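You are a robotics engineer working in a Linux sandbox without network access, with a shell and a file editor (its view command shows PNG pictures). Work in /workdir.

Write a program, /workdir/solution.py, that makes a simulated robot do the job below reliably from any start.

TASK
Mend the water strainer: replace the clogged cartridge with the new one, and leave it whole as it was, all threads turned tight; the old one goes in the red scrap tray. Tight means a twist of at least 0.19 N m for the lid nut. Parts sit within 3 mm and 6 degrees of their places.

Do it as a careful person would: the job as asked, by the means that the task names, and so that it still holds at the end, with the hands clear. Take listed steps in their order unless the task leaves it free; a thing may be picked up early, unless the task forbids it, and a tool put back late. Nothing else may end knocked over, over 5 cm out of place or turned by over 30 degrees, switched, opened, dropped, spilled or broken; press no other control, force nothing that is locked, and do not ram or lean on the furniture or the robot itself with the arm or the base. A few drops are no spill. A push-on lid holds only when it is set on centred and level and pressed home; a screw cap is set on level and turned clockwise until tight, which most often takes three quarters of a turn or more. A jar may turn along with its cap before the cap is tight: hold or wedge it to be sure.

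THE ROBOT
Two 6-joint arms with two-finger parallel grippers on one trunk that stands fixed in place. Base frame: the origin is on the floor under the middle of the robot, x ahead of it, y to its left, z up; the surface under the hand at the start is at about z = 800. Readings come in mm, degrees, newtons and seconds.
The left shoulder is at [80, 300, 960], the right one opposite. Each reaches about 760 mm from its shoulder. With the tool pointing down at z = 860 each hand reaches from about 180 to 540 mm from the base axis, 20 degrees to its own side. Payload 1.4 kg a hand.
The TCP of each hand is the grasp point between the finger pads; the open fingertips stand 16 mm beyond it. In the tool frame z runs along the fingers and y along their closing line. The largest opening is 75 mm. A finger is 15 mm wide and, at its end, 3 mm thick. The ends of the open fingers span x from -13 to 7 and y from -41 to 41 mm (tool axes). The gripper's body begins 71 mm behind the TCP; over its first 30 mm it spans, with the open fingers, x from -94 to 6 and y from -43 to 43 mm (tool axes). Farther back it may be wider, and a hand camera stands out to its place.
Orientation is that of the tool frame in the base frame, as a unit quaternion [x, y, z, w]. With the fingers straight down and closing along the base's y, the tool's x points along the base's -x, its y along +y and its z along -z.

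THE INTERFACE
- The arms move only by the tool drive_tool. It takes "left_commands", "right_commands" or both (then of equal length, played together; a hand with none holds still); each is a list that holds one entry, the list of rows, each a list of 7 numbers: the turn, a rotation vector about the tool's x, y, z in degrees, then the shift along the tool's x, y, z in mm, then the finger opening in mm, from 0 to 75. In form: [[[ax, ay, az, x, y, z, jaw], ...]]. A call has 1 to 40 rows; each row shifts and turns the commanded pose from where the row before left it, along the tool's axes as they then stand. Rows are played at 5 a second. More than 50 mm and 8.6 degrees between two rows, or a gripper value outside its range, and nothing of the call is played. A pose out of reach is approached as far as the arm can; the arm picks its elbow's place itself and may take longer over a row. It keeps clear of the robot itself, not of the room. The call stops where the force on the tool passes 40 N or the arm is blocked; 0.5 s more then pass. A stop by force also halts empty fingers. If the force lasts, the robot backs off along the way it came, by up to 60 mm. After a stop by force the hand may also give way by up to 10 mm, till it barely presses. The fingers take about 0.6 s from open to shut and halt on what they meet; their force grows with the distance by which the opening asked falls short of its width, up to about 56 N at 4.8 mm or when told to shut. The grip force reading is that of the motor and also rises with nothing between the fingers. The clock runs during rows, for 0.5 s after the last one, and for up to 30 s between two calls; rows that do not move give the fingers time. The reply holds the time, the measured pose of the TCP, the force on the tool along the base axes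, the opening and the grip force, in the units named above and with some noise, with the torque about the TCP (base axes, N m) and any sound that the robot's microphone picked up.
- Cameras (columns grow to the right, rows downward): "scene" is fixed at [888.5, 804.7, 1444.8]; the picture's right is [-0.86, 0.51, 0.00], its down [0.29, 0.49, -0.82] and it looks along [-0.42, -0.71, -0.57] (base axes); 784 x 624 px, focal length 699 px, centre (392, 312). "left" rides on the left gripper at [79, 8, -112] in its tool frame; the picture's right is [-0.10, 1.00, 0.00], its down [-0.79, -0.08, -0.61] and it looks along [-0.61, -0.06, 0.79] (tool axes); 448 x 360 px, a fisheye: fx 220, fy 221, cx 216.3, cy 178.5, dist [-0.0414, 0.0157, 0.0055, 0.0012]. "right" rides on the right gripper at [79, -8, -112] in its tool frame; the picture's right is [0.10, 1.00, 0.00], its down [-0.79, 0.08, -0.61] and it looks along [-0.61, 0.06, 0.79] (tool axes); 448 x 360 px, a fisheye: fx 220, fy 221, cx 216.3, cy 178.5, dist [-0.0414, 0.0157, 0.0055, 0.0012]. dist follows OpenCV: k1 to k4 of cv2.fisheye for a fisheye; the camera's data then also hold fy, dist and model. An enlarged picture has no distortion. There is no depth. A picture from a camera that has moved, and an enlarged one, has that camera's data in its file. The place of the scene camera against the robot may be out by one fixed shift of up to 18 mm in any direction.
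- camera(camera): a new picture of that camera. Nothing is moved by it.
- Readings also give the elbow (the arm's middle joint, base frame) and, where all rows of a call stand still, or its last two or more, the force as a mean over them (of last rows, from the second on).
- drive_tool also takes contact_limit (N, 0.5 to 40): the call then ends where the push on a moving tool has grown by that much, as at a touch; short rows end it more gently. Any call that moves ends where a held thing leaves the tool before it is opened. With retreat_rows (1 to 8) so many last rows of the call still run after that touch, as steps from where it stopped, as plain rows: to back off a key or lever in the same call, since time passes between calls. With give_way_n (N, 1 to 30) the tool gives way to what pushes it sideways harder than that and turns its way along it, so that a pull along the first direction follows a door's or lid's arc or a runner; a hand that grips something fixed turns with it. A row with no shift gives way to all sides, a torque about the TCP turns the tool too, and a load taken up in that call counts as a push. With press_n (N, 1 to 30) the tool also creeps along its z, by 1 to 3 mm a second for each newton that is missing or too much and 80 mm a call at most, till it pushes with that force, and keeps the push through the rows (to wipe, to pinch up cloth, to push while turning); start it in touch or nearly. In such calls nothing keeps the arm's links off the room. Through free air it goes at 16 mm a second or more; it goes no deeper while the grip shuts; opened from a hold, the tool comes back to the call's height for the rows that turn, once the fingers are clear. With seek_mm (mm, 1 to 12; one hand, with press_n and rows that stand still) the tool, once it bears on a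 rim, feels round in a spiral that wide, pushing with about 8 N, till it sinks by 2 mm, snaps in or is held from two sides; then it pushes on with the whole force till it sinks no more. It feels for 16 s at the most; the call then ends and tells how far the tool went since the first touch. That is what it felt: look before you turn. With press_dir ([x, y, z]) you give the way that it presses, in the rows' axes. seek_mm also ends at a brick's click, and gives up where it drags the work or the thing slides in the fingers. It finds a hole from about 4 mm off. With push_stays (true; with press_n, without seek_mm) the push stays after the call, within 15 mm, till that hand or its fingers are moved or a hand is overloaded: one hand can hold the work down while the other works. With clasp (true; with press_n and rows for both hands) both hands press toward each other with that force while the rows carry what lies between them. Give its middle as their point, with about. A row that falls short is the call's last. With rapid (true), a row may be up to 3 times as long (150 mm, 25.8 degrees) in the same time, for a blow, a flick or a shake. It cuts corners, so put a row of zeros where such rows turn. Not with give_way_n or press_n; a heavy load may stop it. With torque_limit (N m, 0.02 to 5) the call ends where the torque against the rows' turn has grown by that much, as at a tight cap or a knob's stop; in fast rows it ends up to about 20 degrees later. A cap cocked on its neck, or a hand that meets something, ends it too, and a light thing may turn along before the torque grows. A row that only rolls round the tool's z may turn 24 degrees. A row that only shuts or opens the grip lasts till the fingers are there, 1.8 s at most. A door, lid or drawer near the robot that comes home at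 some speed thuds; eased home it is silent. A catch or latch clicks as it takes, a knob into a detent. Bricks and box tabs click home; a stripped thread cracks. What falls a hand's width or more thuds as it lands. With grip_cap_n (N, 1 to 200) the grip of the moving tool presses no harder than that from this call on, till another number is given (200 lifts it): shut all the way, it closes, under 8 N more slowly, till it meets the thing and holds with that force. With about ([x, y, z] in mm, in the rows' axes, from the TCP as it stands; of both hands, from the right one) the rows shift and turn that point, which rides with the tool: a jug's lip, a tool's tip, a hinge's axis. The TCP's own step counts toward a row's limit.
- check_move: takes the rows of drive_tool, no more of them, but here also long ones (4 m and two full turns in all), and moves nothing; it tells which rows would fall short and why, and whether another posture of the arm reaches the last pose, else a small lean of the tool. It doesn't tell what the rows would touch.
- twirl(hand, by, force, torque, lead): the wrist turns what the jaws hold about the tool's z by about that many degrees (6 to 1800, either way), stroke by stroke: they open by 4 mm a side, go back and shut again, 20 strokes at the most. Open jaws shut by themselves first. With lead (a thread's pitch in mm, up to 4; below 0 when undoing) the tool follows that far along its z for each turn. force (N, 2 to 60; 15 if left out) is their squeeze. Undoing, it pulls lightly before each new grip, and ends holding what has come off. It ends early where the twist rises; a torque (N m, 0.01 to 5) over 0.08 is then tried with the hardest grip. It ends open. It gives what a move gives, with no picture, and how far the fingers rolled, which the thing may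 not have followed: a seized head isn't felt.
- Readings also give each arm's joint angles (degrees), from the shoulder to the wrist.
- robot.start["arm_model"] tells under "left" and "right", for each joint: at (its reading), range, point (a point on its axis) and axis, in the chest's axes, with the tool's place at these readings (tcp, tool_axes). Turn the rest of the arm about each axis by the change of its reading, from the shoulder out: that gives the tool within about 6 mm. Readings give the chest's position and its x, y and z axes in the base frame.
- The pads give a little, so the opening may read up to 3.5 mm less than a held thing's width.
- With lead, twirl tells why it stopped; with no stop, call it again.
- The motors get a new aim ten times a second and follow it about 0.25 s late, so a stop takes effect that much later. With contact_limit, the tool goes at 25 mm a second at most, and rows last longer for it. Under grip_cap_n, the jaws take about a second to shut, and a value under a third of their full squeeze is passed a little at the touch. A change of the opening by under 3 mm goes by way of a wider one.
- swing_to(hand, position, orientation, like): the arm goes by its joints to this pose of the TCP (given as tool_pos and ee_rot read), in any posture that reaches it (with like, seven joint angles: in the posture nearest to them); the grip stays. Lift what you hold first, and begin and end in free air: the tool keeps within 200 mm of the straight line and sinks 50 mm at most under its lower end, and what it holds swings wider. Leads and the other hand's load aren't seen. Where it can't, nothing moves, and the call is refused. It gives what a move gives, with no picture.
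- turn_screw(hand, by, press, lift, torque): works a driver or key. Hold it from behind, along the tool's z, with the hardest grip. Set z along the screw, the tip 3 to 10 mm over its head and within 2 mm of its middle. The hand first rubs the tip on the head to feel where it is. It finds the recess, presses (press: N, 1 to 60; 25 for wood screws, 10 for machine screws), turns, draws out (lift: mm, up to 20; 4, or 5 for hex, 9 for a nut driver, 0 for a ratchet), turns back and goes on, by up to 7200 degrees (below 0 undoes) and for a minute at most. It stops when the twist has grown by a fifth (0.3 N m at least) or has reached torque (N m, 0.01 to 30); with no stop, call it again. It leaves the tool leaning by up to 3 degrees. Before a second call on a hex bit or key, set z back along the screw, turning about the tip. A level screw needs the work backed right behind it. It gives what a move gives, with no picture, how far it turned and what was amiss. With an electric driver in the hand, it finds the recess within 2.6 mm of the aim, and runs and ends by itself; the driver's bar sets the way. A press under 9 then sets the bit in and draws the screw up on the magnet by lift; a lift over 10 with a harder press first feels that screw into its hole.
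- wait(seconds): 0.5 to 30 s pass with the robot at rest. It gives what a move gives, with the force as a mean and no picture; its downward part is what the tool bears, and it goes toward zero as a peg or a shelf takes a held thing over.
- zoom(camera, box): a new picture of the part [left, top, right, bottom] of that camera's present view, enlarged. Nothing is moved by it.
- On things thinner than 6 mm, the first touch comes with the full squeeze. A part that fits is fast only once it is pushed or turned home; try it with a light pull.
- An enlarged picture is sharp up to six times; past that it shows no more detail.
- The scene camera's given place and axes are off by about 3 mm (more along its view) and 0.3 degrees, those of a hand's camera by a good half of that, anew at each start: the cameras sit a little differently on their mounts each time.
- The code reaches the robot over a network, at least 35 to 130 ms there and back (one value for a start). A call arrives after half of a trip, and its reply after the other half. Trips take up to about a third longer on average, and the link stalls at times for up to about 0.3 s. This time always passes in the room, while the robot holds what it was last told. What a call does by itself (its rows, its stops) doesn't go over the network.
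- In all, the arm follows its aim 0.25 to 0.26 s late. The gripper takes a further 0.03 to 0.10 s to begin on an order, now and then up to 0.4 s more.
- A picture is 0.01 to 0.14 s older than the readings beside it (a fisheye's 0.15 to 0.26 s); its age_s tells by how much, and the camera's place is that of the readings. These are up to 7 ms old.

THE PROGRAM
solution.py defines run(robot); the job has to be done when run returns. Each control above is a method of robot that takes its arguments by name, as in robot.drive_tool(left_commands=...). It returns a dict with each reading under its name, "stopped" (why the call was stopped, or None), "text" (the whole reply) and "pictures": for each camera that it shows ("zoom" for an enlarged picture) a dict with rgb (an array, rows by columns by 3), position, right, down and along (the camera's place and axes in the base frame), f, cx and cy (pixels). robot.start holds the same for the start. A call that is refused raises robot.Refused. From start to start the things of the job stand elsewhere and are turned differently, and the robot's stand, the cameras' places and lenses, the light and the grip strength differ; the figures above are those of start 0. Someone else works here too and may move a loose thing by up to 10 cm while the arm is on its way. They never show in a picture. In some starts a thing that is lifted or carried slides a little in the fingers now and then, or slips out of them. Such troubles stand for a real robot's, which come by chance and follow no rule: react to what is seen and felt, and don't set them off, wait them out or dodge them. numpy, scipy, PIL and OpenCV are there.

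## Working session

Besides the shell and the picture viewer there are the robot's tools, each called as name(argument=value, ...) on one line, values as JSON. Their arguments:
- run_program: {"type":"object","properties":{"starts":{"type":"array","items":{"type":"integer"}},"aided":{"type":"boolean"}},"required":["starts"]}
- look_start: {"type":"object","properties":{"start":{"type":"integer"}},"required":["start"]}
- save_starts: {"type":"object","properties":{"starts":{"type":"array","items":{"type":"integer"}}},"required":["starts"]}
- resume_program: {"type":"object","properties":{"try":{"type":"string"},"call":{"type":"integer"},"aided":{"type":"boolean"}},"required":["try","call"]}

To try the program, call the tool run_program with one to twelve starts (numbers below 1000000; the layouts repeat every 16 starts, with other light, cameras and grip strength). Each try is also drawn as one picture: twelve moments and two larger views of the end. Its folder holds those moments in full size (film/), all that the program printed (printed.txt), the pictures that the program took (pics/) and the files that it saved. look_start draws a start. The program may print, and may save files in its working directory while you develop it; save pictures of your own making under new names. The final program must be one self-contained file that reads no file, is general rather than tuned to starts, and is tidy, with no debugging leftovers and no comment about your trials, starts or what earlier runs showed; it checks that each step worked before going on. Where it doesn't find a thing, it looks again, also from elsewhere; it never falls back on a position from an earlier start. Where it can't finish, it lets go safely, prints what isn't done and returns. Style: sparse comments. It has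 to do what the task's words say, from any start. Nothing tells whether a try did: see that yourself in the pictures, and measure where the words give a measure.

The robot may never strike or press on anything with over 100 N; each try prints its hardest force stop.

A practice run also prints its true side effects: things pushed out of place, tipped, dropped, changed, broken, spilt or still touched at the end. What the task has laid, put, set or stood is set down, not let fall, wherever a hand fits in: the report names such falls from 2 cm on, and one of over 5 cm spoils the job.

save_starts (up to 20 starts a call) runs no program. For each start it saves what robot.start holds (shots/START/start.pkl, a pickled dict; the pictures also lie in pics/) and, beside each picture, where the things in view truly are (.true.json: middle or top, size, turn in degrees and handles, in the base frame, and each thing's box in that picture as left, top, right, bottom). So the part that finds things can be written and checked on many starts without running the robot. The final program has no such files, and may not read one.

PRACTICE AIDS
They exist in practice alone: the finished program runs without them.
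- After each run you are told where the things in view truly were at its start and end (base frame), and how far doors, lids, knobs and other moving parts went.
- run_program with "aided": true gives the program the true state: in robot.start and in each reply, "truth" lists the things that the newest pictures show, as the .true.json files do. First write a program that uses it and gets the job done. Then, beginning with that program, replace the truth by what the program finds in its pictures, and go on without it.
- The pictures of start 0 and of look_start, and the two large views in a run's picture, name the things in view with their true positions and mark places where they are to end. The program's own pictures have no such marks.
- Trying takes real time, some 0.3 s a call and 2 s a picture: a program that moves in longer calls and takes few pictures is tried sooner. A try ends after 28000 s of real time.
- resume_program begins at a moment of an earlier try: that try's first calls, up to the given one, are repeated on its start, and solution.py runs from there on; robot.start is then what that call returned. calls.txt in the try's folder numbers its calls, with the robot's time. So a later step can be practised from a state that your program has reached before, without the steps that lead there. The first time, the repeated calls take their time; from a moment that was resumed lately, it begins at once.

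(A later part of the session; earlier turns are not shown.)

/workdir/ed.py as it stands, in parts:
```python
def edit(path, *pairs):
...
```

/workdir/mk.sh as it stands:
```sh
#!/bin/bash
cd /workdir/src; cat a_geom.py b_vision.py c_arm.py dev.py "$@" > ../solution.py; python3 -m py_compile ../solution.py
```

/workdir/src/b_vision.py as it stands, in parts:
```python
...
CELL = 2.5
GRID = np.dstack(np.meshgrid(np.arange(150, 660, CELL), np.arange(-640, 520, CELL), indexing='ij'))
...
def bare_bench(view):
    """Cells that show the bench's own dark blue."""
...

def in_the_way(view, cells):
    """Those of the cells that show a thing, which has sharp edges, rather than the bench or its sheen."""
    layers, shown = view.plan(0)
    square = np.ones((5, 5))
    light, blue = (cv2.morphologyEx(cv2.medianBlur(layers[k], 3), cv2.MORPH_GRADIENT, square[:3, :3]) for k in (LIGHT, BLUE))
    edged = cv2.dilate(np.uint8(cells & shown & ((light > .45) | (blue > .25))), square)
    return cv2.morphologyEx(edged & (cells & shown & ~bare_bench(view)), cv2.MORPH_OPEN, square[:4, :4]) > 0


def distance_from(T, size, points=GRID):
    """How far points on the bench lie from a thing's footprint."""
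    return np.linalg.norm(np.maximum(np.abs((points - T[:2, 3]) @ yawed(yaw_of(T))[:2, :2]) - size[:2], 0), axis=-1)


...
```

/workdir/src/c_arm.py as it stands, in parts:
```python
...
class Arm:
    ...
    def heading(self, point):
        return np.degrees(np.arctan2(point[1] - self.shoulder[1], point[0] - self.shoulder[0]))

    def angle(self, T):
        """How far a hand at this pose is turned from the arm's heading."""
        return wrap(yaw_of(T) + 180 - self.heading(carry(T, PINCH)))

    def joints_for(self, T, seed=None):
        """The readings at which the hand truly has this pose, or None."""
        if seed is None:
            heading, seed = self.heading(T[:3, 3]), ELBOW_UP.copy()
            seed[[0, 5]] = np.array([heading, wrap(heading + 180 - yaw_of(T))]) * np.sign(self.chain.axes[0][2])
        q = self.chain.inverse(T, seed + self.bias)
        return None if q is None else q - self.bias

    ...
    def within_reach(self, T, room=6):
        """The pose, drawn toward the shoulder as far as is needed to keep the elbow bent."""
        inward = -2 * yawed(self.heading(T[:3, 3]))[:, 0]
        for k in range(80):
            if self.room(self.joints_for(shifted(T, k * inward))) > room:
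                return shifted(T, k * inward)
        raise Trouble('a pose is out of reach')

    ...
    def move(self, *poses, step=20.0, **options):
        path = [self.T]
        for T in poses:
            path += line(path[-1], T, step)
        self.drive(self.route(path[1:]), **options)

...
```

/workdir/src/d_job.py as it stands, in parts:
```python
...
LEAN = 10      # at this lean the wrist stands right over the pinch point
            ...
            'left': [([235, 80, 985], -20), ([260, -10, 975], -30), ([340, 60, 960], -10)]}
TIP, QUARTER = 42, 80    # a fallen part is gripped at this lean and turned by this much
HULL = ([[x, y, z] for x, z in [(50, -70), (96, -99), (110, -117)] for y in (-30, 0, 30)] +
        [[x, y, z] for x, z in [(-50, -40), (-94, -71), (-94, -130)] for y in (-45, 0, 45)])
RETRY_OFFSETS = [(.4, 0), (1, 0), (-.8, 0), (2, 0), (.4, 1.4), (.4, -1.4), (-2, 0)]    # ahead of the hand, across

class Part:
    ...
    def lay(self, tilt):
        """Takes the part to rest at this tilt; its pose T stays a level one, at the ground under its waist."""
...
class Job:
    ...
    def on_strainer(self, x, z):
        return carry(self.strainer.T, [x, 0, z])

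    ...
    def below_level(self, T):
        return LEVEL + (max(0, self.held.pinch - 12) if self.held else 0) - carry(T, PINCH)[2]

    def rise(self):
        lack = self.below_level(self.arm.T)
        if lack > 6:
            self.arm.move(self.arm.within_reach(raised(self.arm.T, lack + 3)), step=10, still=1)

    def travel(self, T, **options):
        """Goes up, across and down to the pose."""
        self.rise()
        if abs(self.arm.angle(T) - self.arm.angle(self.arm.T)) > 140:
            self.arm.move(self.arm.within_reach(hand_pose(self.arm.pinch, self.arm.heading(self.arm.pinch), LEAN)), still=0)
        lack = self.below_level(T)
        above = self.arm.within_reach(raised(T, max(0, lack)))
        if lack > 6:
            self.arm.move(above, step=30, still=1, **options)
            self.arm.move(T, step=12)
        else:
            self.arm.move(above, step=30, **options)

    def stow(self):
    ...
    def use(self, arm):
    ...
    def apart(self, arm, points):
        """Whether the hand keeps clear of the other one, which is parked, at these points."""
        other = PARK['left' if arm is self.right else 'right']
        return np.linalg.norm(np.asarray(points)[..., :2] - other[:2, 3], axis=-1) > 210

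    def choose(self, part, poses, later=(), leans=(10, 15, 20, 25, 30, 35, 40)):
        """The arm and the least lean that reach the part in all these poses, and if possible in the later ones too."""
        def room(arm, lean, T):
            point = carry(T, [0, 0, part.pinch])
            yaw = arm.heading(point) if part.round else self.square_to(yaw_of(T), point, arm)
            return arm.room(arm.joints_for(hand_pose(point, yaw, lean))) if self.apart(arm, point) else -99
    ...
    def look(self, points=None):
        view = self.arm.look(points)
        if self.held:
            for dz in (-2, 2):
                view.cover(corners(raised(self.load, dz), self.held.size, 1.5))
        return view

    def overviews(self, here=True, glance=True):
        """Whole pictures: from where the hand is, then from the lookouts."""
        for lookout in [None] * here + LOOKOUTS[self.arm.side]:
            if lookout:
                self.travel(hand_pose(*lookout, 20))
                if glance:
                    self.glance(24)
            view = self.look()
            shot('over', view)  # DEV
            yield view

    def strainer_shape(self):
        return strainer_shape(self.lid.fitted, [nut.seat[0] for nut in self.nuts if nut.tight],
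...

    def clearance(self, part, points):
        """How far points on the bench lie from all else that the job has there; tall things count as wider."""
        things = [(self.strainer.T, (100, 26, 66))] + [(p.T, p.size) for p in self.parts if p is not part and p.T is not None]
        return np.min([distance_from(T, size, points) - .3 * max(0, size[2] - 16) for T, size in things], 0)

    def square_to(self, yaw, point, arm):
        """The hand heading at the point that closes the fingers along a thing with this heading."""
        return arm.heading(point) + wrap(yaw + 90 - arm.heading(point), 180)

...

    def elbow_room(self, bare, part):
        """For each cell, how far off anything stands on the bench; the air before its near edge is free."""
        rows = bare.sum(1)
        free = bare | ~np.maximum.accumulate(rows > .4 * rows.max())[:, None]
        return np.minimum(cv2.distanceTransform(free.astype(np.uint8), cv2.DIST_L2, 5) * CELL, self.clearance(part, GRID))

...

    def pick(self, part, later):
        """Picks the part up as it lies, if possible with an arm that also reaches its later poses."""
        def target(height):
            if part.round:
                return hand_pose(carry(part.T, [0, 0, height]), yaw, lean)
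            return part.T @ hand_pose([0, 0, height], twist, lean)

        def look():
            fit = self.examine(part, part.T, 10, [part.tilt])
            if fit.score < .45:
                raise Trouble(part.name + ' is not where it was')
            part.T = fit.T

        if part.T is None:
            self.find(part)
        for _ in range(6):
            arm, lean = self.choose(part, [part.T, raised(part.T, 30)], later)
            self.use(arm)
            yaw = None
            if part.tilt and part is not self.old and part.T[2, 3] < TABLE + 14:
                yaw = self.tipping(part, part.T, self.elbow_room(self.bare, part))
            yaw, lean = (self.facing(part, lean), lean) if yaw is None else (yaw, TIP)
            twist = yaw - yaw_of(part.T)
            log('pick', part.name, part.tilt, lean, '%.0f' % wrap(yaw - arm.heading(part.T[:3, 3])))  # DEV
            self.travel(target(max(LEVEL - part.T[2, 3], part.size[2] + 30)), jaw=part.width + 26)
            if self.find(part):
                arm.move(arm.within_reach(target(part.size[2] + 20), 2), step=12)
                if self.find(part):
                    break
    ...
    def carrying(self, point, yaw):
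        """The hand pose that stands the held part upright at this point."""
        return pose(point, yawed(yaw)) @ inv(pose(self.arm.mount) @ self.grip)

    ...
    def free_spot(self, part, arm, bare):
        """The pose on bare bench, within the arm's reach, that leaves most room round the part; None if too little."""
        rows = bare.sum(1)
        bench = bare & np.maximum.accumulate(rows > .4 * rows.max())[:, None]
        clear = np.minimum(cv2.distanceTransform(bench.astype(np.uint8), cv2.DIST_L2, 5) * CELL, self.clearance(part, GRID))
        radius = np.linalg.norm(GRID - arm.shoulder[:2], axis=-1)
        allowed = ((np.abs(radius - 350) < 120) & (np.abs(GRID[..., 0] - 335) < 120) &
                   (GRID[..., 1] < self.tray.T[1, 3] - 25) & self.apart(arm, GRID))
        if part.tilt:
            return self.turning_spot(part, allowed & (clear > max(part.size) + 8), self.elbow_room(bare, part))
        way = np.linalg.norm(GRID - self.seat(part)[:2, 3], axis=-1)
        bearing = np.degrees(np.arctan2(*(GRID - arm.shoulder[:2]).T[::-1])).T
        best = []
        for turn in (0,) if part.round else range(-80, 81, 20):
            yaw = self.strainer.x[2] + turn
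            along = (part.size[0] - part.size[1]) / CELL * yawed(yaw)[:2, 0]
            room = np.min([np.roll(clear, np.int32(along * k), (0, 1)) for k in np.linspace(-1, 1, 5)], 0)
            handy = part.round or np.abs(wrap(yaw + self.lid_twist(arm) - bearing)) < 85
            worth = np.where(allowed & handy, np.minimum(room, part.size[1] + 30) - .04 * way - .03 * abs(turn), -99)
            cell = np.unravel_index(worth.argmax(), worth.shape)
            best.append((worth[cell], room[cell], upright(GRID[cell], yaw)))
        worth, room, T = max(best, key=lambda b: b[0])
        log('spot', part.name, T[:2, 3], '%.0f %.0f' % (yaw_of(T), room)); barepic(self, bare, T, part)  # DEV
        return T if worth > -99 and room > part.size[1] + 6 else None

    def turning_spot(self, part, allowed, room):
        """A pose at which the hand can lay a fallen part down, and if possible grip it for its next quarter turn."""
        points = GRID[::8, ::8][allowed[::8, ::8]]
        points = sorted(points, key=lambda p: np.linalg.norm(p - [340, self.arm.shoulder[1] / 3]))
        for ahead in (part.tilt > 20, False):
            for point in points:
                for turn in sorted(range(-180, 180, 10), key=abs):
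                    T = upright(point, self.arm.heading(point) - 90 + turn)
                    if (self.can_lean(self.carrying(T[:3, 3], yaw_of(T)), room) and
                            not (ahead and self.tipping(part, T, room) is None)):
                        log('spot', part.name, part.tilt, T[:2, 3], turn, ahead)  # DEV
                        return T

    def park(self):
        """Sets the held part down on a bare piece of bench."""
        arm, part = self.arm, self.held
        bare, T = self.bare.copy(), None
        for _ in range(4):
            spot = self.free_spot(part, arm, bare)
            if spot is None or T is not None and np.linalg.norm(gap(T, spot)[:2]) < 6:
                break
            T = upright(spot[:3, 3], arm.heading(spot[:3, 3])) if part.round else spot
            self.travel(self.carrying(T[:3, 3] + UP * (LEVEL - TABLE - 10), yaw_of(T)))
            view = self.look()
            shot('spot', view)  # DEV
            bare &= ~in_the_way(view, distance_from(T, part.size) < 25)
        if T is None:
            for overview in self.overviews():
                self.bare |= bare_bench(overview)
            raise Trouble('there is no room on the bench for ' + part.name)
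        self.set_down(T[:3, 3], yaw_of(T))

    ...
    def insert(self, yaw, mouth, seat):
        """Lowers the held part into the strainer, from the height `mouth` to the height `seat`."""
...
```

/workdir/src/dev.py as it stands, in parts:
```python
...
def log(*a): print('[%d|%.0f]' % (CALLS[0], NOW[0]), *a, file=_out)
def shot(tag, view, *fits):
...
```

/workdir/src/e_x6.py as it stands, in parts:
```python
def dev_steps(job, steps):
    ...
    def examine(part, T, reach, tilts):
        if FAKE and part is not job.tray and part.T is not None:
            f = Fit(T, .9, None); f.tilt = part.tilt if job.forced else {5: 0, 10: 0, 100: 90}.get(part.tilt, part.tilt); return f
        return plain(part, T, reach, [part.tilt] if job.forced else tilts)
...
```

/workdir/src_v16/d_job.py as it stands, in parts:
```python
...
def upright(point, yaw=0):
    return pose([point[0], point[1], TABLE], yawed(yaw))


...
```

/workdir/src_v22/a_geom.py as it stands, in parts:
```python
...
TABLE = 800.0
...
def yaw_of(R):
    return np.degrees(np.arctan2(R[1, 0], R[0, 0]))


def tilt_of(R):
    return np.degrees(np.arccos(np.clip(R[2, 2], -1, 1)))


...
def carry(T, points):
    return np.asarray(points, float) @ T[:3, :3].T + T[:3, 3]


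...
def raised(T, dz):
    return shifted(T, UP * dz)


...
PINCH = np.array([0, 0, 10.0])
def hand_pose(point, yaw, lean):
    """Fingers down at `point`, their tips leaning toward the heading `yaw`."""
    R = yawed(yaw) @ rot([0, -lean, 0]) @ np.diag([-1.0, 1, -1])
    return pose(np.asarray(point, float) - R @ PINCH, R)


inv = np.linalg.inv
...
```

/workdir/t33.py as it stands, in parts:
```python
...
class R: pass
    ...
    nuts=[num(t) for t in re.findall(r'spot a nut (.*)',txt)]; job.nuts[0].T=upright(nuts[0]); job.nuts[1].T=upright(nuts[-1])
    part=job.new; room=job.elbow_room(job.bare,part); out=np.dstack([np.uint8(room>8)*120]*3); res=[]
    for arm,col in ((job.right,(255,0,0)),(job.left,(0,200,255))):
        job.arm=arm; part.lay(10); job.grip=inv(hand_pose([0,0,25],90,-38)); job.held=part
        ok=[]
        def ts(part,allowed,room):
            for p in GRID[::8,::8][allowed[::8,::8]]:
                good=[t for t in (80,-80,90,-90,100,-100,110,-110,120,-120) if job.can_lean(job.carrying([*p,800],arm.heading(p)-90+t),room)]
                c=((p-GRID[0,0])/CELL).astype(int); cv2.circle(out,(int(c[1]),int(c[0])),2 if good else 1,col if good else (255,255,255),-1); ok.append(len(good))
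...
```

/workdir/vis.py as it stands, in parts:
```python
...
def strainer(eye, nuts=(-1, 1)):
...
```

View /workdir/v/a.png

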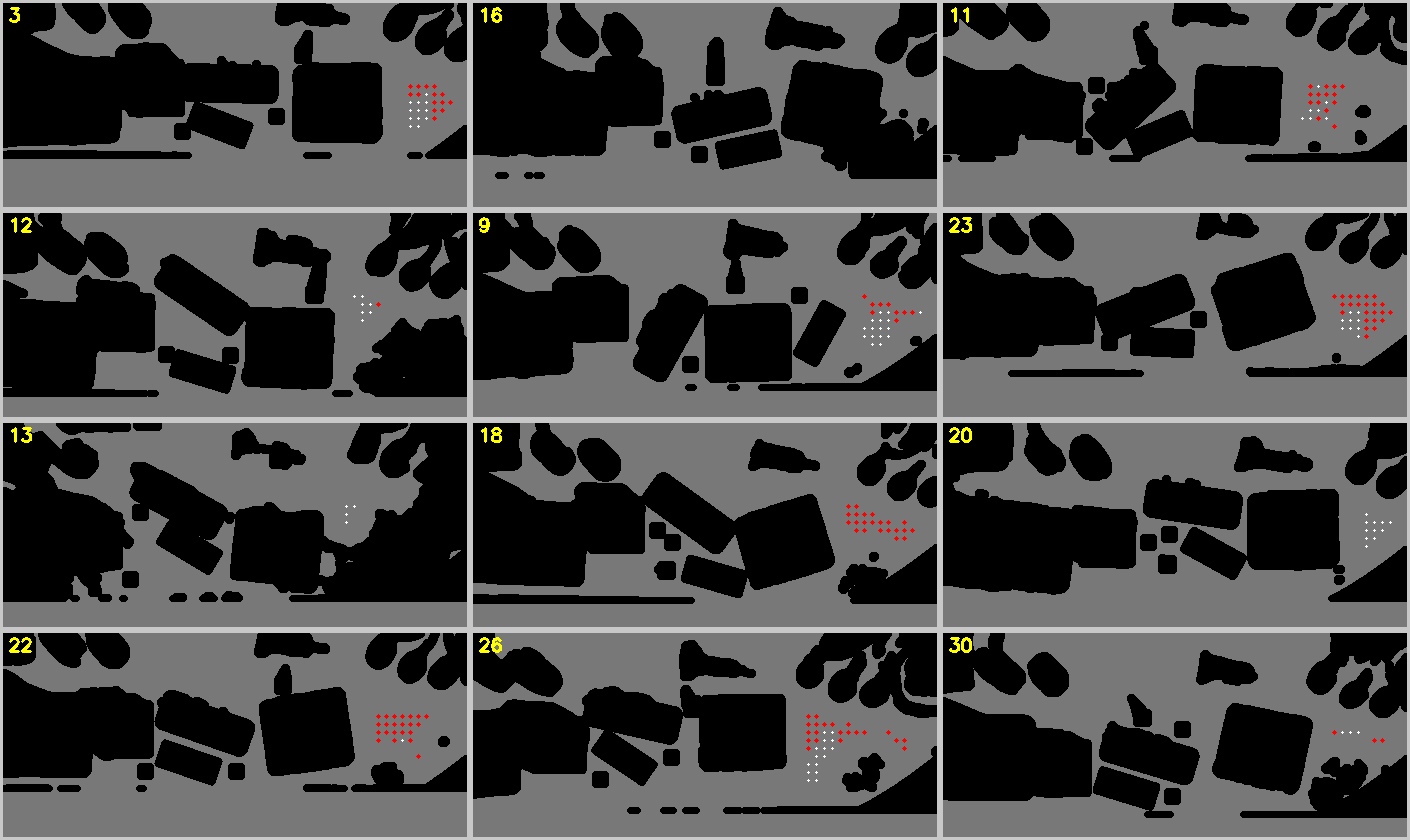

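```bash
cd /workdir && cat > /tmp/p4.py <<'E'
import sys; sys.path.insert(0,'/workdir')
from ed import edit
edit('d_job.py',
("TIP, QUARTER =","RETRY_OFFSETS ="),
'''TIP, QUARTER = 38, 74    # a fallen part is gripped at this lean and turned by this much
HULL = ([[x, y, z] for x, z in [(30, -70), (70, -84), (96, -99), (110, -117)] for y in range(-30, 31, 20)] +
        [[x, y, z] for x, z in [(-25, -20), (-48, -40), (-70, -60), (-94, -71), (-94, -100), (-94, -130), (-94, -160)]
         for y in range(-44, 45, 22)])
''',
("    def clearance(self, part, points):","    def square_to("),
'''    def things(self, part):
        """The pose and size of all that the job has on the bench, but for this part."""
        return [(self.strainer.T, (100, 26, 66))] + [(p.T, p.size) for p in self.parts if p is not part and p.T is not None]

    def clearance(self, part, points):
        """How far points on the bench lie from the other things; tall ones count as wider."""
        return np.min([distance_from(T, size, points) - .3 * max(0, size[2] - 16) for T, size in self.things(part)], 0)

''',
("    def elbow_room(self, bare, part):","    def pick(self"),
'''    def skyline(self, part):
        """The height that the hand has to keep over each cell of the bench."""
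        tops = np.where(self.bare, 0, 25)
        tops[:near_edge(self.bare) + 6] = 0
        tops[(GRID[..., 0] > 520) | (GRID[..., 1] > self.tray.T[1, 3] + 60)] = 300
        for T, size in self.things(part):
            tops = np.maximum(tops, size[2] * (distance_from(T, size) == 0))
        return TABLE + 10 + cv2.dilate(np.float32(tops), np.ones((9, 9)))

    def can_lean(self, T, skyline):
        """Whether the arm reaches this pose with the whole hand clear of the things on the bench."""
        hull = carry(T, HULL)
        cells = np.clip((hull[:, :2] - GRID[0, 0]) / CELL, 0, np.array(skyline.shape) - 1).astype(int)
        return ((hull[:, 2] > skyline[tuple(cells.T)]) | (np.abs(np.array(HULL)[:, 2]) < 30)).all() and all(
            self.arm.room(self.arm.joints_for(raised(T, dz))) > 13 for dz in (0, 75))

    def tipping(self, part, T, skyline):
        """The hand heading from which a fallen part at T can be gripped for a quarter turn, or None."""
        point = carry(T, [0, 0, part.pinch])
        yaws = self.arm.heading(point) + np.array([0, 25, -25, 50, -50]) if part.round else [yaw_of(T) + 90]
        return next((yaw for yaw in yaws if self.can_lean(hand_pose(point, yaw, TIP), skyline)), None)

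''',
"self.tipping(part, part.T, self.elbow_room(self.bare, part))","self.tipping(part, part.T, self.skyline(part))",
'''        rows = bare.sum(1)
        bench = bare & np.maximum.accumulate(rows > .4 * rows.max())[:, None]
''','''        bench = bare & (np.arange(len(bare)) >= near_edge(bare))[:, None]
''',
("        allowed = ((np.abs(radius - 350)","        way = np.linalg.norm(GRID - self.seat"),
'''        allowed = (np.abs(radius - 350) < 120) & (GRID[..., 1] < self.tray.T[1, 3] - 25) & self.apart(arm, GRID)
        if part.tilt:
            return self.turning_spot(part, np.where(allowed & (GRID[..., 0] < 490), clear, 0))
        allowed &= np.abs(GRID[..., 0] - 335) < 120
''',
("    def turning_spot(self","    def park(self):"),
'''    def turning_spot(self, part, clear):
        """A pose at which the hand can lay a fallen part down, and if possible grip it for its next quarter turn."""
        points, clear, skyline = GRID[::5, ::5].reshape(-1, 2), clear[::5, ::5].ravel(), self.skyline(part)
        worth = np.minimum(clear, 55) - .04 * np.linalg.norm(points - self.on_strainer(0, 0)[:2], axis=1)
        points = [points[k] for k in np.argsort(-worth) if clear[k] > part.size[1] + 8]
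        for ahead in (part.tilt > 20, False):
            for point in points[::1 + len(points) // 80]:
                for turn in sorted(range(-180, 180, 10), key=abs):
                    T = upright(point, self.arm.heading(point) - 90 + turn)
                    if (self.can_lean(self.carrying(T[:3, 3], yaw_of(T)), skyline) and
                            not (ahead and self.tipping(part, T, skyline) is None)):
                        log('spot', part.name, part.tilt, T[:2, 3], turn, ahead)  # DEV
                        return T

''',
'''            view = self.look()
            shot('over', view)  # DEV
''','''            view = self.look()
            if lookout and glance:
                self.bare |= bare_bench(view)
            shot('over', view)  # DEV
''',
'''            self.bare |= bare_bench(overview)
            unseen''','''            unseen''',
'''            for overview in self.overviews():
                self.bare |= bare_bench(overview)
''','''            list(self.overviews(here=False))
''',
"((hull[:, 2] > skyline[tuple(cells.T)]) | (np.abs(np.array(HULL)[:, 2]) < 30)).all() and all(\n            self.arm.room(self.arm.joints_for(raised(T, dz))) > 13 for dz in (0, 75))",
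"((hull[:, 2] > skyline[tuple(cells.T)]).all() and\n                all(self.arm.room(self.arm.joints_for(raised(T, dz))) > 13 for dz in (0, 75)))",
"[(-25, -20), (-48, -40),","[(-48, -40),",
)
edit('b_vision.py',
"def in_the_way(view, cells):",
'''def near_edge(bare):
    """The row of cells at which the bench begins."""
    rows = bare.sum(1)
    return np.argmax(rows > .4 * rows.max())


def in_the_way(view, cells):''')
E
python3 /tmp/p4.py; sed -i 's/{5: 0, 10: 0, 100: 90}/{5: 0, 16: 0, 106: 90}/' src/e_x6.py; ./mk.sh d_job.py e_all.py; python3 - <<'E'
s=open('t33.py').read()
s=s.replace("room=job.elbow_room(job.bare,part); out=np.dstack([np.uint8(room>8)*120]*3)","room=job.skyline(part); out=np.dstack([np.uint8(np.clip(150-2*(room-810),0,255))]*3)")
s=s.replace("part.lay(10)","part.lay(16)").replace("[0,0,25],90,-38","[0,0,part.pinch],90,-36").replace("def ts(part,allowed,room):","def ts(part,clear):\n            allowed=clear>part.size[1]+8")
s=s.replace("part=job.new;","part=job.new\n    if len(sys.argv)>1: part=job.nuts[0]; job.lid.T=None; job.bare|=False\n   ").replace("part.lay(16)","part.lay(106 if len(sys.argv)>1 else 16)")
open('t33.py','w').write(s)
E
python3 t33.py nut | tr '\n' ' '; cp v/a.png v/b.png; echo; python3 t33.py| tr '\n' ' '
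```

```text
3 [(122, 97), (28, 28)] 16 [(83, 56), (30, 29)] 11 [(138, 96), (29, 24)] 12 [(138, 75), (78, 74)] 9 [(161, 132), (26, 15)] 23 [(169, 126), (44, 40)] 13 [(81, 45), (89, 81)] 18 [(150, 97), (50, 45)] 20 [(129, 73), (31, 28)] 22 [(132, 99), (49, 49)] 26 [(199, 159), (96, 93)] 30 [(131, 66), (55, 38)] 
3 [(66, 66), (0, 0)] 16 [(19, 18), (5, 5)] 11 [(77, 77), (0, 0)] 12 [(73, 70), (21, 21)] 9 [(81, 80), (9, 2)] 23 [(92, 92), (2, 1)] 13 [(38, 37), (25, 24)] 18 [(77, 75), (7, 7)] 20 [(65, 65), (20, 19)] 22 [(71, 71), (0, 0)] 26 [(148, 148), (36, 36)] 30 [(65, 61), (15, 3)] 
```

View /workdir/v/a.png

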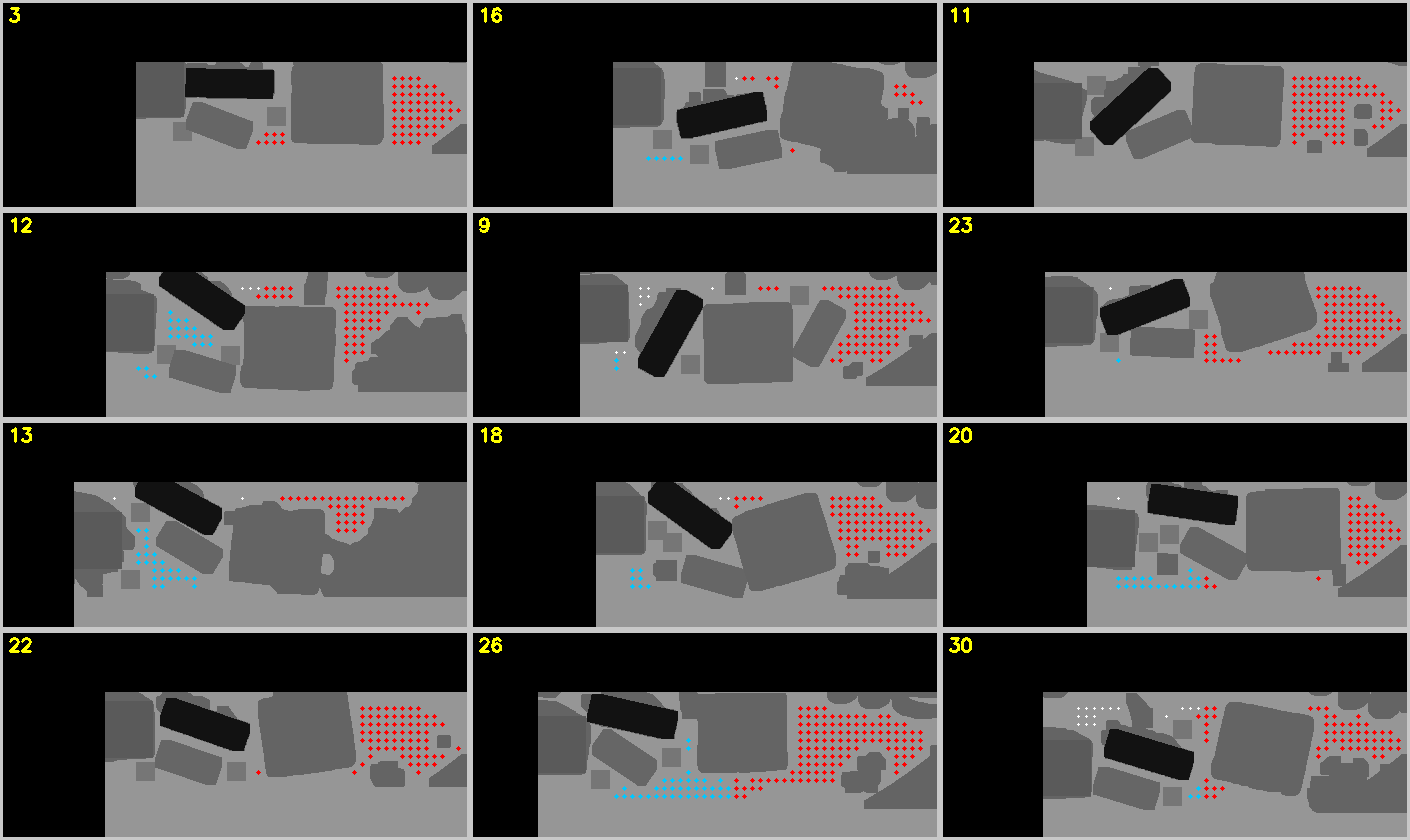

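```bash
cd /workdir && cat > /tmp/p5.py <<'E'
import sys; sys.path.insert(0,'/workdir')
from ed import edit
edit('d_job.py',
"GRID[..., 0] > 520","GRID[..., 0] > 485",
'''            arm, lean = self.choose(part, [part.T, raised(part.T, 30)], later)
            self.use(arm)
            yaw = None
            if part.tilt and part is not self.old and part.T[2, 3] < TABLE + 14:
''','''            fallen = part.tilt and part is not self.old
            arm, lean = self.choose(part, [part.T, raised(part.T, 30)], [TURNING_SIDE] if fallen else later)
            self.use(arm)
            yaw = None
            if fallen and part.T[2, 3] < TABLE + 14:
''',
"HULL = (","TURNING_SIDE = upright([360, -350])    # the right half of the bench has the room for that\nHULL = (")
E
python3 /tmp/p5.py; ./mk.sh d_job.py e_x6.py && time FAKE=1 python3 mock.py 4 | tail -n 2; grep -E "=====|TROUBLE|TUMBLED|RESTORED|pick|spot" /tmp/mock/4/out.txt | cut -c1-200
```

```text
While clearing away: a pose is out of reach
4 t 348 calls 192 leaflet 99 {-1: [-1, 0.0]} {'lid': [-0.0, 0.0, 42.0], 'old': [196.0, 116.0, 8.0], 'new': [-36.0, -158.0, 0.0], 1: [35.0, -177.0, 0.0], -1: [-56.0, 0.0, 50.0]} troubles 8
[0|0] ===== raise the hands
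[2|3] ===== find the parts
[19|18] spot the lid [ 337.5 -155. ] -118 56
[19|18] ===== tumble new
[19|18] pick the new cartridge 360 38 -0
[24|27] spot the new cartridge 286 [ 275.  -102.5] 80 True
[26|32] spot the new cartridge 286 [ 275.  -102.5] 80 True
[31|40] TUMBLED 270 
[31|40] ===== restore new
[31|40] pick the new cartridge 90 10 80
[36|51] spot the new cartridge 90 [ 362.5 -515. ] -80 True
[38|55] spot the new cartridge 90 [ 362.5 -515. ] -80 True
[43|63] pick the new cartridge 90 38 -80
[49|79] spot the new cartridge 16 [375. -15.] 110 False
[50|83] TROUBLE Trouble('a pose is out of reach') route:638 < move:694 < travel:1002 < park:1453 < fetch:1356 < f:1828
[54|87] spot the new cartridge 16 [375. -15.] 110 False
[57|94] spot the new cartridge 16 [375. -15.] 110 False
[62|103] pick the new cartridge 0 10 0
[67|115] spot the new cartridge [380. -40.] -98 46
[69|116] spot the new cartridge [380. -40.] -98 46
[74|124] RESTORED 0 
[74|124] ===== take off the first nut
[123|227] spot a nut [ 285. -100.] -98 44
[125|231] spot a nut [ 285. -100.] -98 44
[133|245] ===== tumble nut
[133|245] pick a nut 360 38 0
[138|255] spot a nut 286 [ 275.  -102.5] 80 True
[140|260] spot a nut 286 [ 275.  -102.5] 80 True
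[145|269] TUMBLED 270 
[145|269] pick a nut 270 38 80
[150|280] spot a nut 196 [ 275.  -102.5] 80 True
[152|284] spot a nut 196 [ 275.  -102.5] 80 True
[157|292] TUMBLED 180 
[157|292] ===== restore nut
[157|292] pick a nut 180 38 0
[162|305] spot a nut 106 [ 275.  -102.5] 80 True
[164|310] spot a nut 106 [ 275.  -102.5] 80 True
[169|319] pick a nut 90 38 80
[174|330] spot a nut 16 [ 437.5 -515. ] -110 False
[175|334] TROUBLE Trouble('a pose is out of reach') route:638 < move:694 < travel:1002 < park:1453 < fetch:1356 < f:1828
[177|334] spot a nut 16 [ 437.5 -515. ] -110 False
[177|334] TROUBLE Trouble('a pose is out of reach') route:638 < move:694 < travel:1002 < park:1453 < fetch:1356 < f:1828
[179|334] spot a nut 16 [ 437.5 -515. ] -110 False
[179|334] TROUBLE Trouble('a pose is out of reach') route:638 < move:694 < travel:1002 < park:1453 < fetch:1356 < f:1828
[181|334] spot a nut 16 [ 437.5 -515. ] -110 False
[181|334] TROUBLE Trouble('a pose is out of reach') route:638 < move:694 < travel:1002 < park:1453 < recover:1745
[183|334] spot a nut 16 [ 437.5 -515. ] -110 False
[183|334] TROUBLE Trouble('a pose is out of reach') route:638 < move:694 < travel:1002 < park:1453 < fetch:1356 < f:1828
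[185|335] spot a nut 16 [ 437.5 -515. ] -110 False
[185|335] TROUBLE Trouble('a pose is out of reach') route:638 < move:694 < travel:1002 < park:1453 < recover:1745
[187|335] spot a nut 16 [ 437.5 -515. ] -110 False
[187|335] TROUBLE Trouble('a pose is out of reach') route:638 < move:694 < travel:1002 < park:1453 < fetch:1356 < f:1828
[187|335] spot a nut 16 [ 437.5 -515. ] -110 False
[187|335] spot a nut 16 [ 437.5 -515. ] -110 False
real	1m5.034s
user	1m3.853s
sys	0m1.063s
```

```bash
cd /workdir && cat > /tmp/p6.py <<'E'
import sys; sys.path.insert(0,'/workdir')
from ed import edit
edit('d_job.py',
("        if abs(self.arm.angle(T) - self.arm.angle(self.arm.T)) > 140:","        if lack > 6:\n            self.arm.move(above"),
'''        arm, lack = self.arm, self.below_level(T)
        above = arm.within_reach(raised(T, max(0, lack)))
        turn = arm.angle(T) - arm.angle(arm.T) + arm.heading(T[:3, 3]) - arm.heading(arm.pinch)
        if abs(turn) > 140 or tilt_of(inv(arm.T) @ T) > 45:
            ends = arm.pinch, carry(above, PINCH)
            arm.move(*[arm.within_reach(hand_pose(point, arm.heading(point), LEAN)) for point in ends], still=0)
''',
'''            self.arm.move(above, step=30, still=1, **options)
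            self.arm.move(T, step=12)
        else:
            self.arm.move(above, step=30, **options)
''','''            arm.move(above, step=30, still=1, **options)
            arm.move(T, step=12)
        else:
            arm.move(above, step=30, **options)
''',
'''            for point in points[::1 + len(points) // 80]:
                for turn in sorted(range(-180, 180, 10), key=abs):
''','''            for turn in sorted(range(-180, 180, 10), key=abs):
                for point in points[::1 + len(points) // 80]:
''',
"if clear[k] > part.size[1] + 8]","if clear[k] > part.size[1] + 12]")
E
python3 /tmp/p6.py; ./mk.sh d_job.py e_x6.py && (FAKE=1 python3 mock.py 4 | tail -n 2 & FAKE=1 python3 mock.py 16 | tail -n 2; wait); grep -hE "=====|TROUBLE|TUMBLED|RESTORED|pick|spot" /tmp/mock/4/out.txt /tmp/mock/16/out.txt | cut -c1-200
```

```text
The strainer is mended.
4 t 392 calls 200 leaflet 99 {-1: [-1, 0.0]} {'lid': [-0.0, 0.0, 42.0], 'old': [196.0, 116.0, 8.0], 'new': [-36.0, -158.0, 0.0], 1: [89.0, -185.0, 0.0], -1: [-56.0, 0.0, 50.0]} troubles 0
The strainer is mended.
16 t 484 calls 240 leaflet 99 {-1: [-1, 0.0]} {'lid': [0.0, 0.0, 42.0], 'old': [216.0, -44.0, 8.0], 'new': [8.0, 101.0, 0.0], 1: [-77.0, -79.0, 0.0], -1: [-56.0, 0.0, 50.0]} troubles 0
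[0|0] ===== raise the hands
[2|3] ===== find the parts
[19|18] spot the lid [ 337.5 -155. ] -118 56
[19|18] ===== tumble new
[19|18] pick the new cartridge 360 38 -0
[24|27] spot the new cartridge 286 [ 275.  -102.5] 80 True
[27|34] spot the new cartridge 286 [ 275.  -102.5] 80 True
[32|43] TUMBLED 270 
[32|43] ===== restore new
[32|43] pick the new cartridge 90 10 80
[38|58] spot the new cartridge 90 [ 275.  -102.5] 70 True
[41|67] spot the new cartridge 90 [ 275.  -102.5] 70 True
[46|75] pick the new cartridge 90 38 70
[52|92] spot the new cartridge 16 [ 275.  -102.5] -80 False
[55|99] spot the new cartridge 16 [ 275.  -102.5] -80 False
[60|108] pick the new cartridge 0 10 0
[65|119] spot the new cartridge [380.  -42.5] -98 46
[67|122] spot the new cartridge [380.  -42.5] -98 46
[72|130] RESTORED 0 
[72|130] ===== take off the first nut
[121|232] spot a nut [ 285. -100.] -98 44
[123|236] spot a nut [ 285. -100.] -98 44
[131|250] ===== tumble nut
[131|250] pick a nut 360 38 0
[136|260] spot a nut 286 [ 262.5 -152.5] 70 True
[139|266] spot a nut 286 [ 262.5 -152.5] 70 True
[144|275] TUMBLED 270 
[144|275] pick a nut 270 38 70
[150|290] spot a nut 196 [ 262.5 -102.5] 70 True
[153|298] spot a nut 196 [ 262.5 -102.5] 70 True
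[158|307] TUMBLED 180 
[158|307] ===== restore nut
[158|307] pick a nut 180 38 0
[164|321] spot a nut 106 [ 262.5 -152.5] 70 True
[167|327] spot a nut 106 [ 262.5 -152.5] 70 True
[172|335] pick a nut 90 38 70
[178|351] spot a nut 16 [ 262.5 -152.5] 70 False
[181|358] spot a nut 16 [ 262.5 -152.5] 70 False
[186|367] pick a nut 0 10 0
[191|378] spot a nut [ 285. -100.] -98 44
[193|380] spot a nut [ 285. -100.] -98 44
[198|389] RESTORED 0 
[0|0] ===== raise the hands
[2|3] ===== find the parts
[21|18] spot the lid [ 292.5 -167.5] -77 52
[21|18] ===== tumble new
[21|18] pick the new cartridge 360 10 0
[26|28] spot the new cartridge 360 [300.  60.] 0 True
[28|31] spot the new cartridge 360 [300.  60.] 0 True
[33|40] TUMBLED 360 
[33|40] pick the new cartridge 360 38 0
[38|49] spot the new cartridge 286 [275. -40.] 90 False
[41|57] spot the new cartridge 286 [275. -40.] 90 False
[46|65] TUMBLED 270 
[46|65] ===== restore new
[46|65] pick the new cartridge 90 10 90
[52|81] spot the new cartridge 90 [287.5  60. ] -80 True
[54|83] spot the new cartridge 90 [287.5  60. ] -80 True
[59|92] pick the new cartridge 90 38 -80
[65|108] spot the new cartridge 16 [ 362.5 -527.5] -90 False
[67|114] spot the new cartridge 16 [ 362.5 -527.5] -90 False
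[72|122] pick the new cartridge 0 10 0
[77|134] spot the new cartridge [280.  25.] -77 46
[79|139] spot the new cartridge [280.  25.] -77 46
[84|147] RESTORED 0 
[84|147] ===== take off the first nut
[133|250] spot a nut [277.5 -52.5] -77 43
[135|254] spot a nut [277.5 -52.5] -77 43
[143|268] ===== tumble nut
[143|268] pick a nut 360 38 0
[148|278] spot a nut 286 [275. -40.] 90 False
[151|284] spot a nut 286 [275. -40.] 90 False
[156|293] TUMBLED 270 
[156|293] pick a nut 270 10 -90
[162|309] spot a nut 270 [ 362.5 -527.5] -80 True
[164|314] spot a nut 270 [ 362.5 -527.5] -80 True
[169|322] TUMBLED 270 
[169|322] pick a nut 270 38 -80
[175|338] spot a nut 196 [262.5 -40. ] 80 False
[178|351] spot a nut 196 [262.5 -40. ] 80 False
[183|359] TUMBLED 180 
[183|359] ===== restore nut
[183|359] pick a nut 180 38 0
[189|373] spot a nut 106 [275. -40.] 90 False
[192|380] spot a nut 106 [275. -40.] 90 False
[197|389] pick a nut 90 10 -90
[203|404] spot a nut 90 [ 362.5 -527.5] -80 True
[205|409] spot a nut 90 [ 362.5 -527.5] -80 True
[210|418] pick a nut 90 38 -80
[216|434] spot a nut 16 [275. -40.] 90 False
[219|447] spot a nut 16 [275. -40.] 90 False
[224|455] pick a nut 0 10 0
[229|467] spot a nut [277.5 -52.5] -77 43
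[231|469] spot a nut [ 452.5 -240. ] -77 37
[233|472] spot a nut [ 452.5 -240. ] -77 37
[238|481] RESTORED 0 
```

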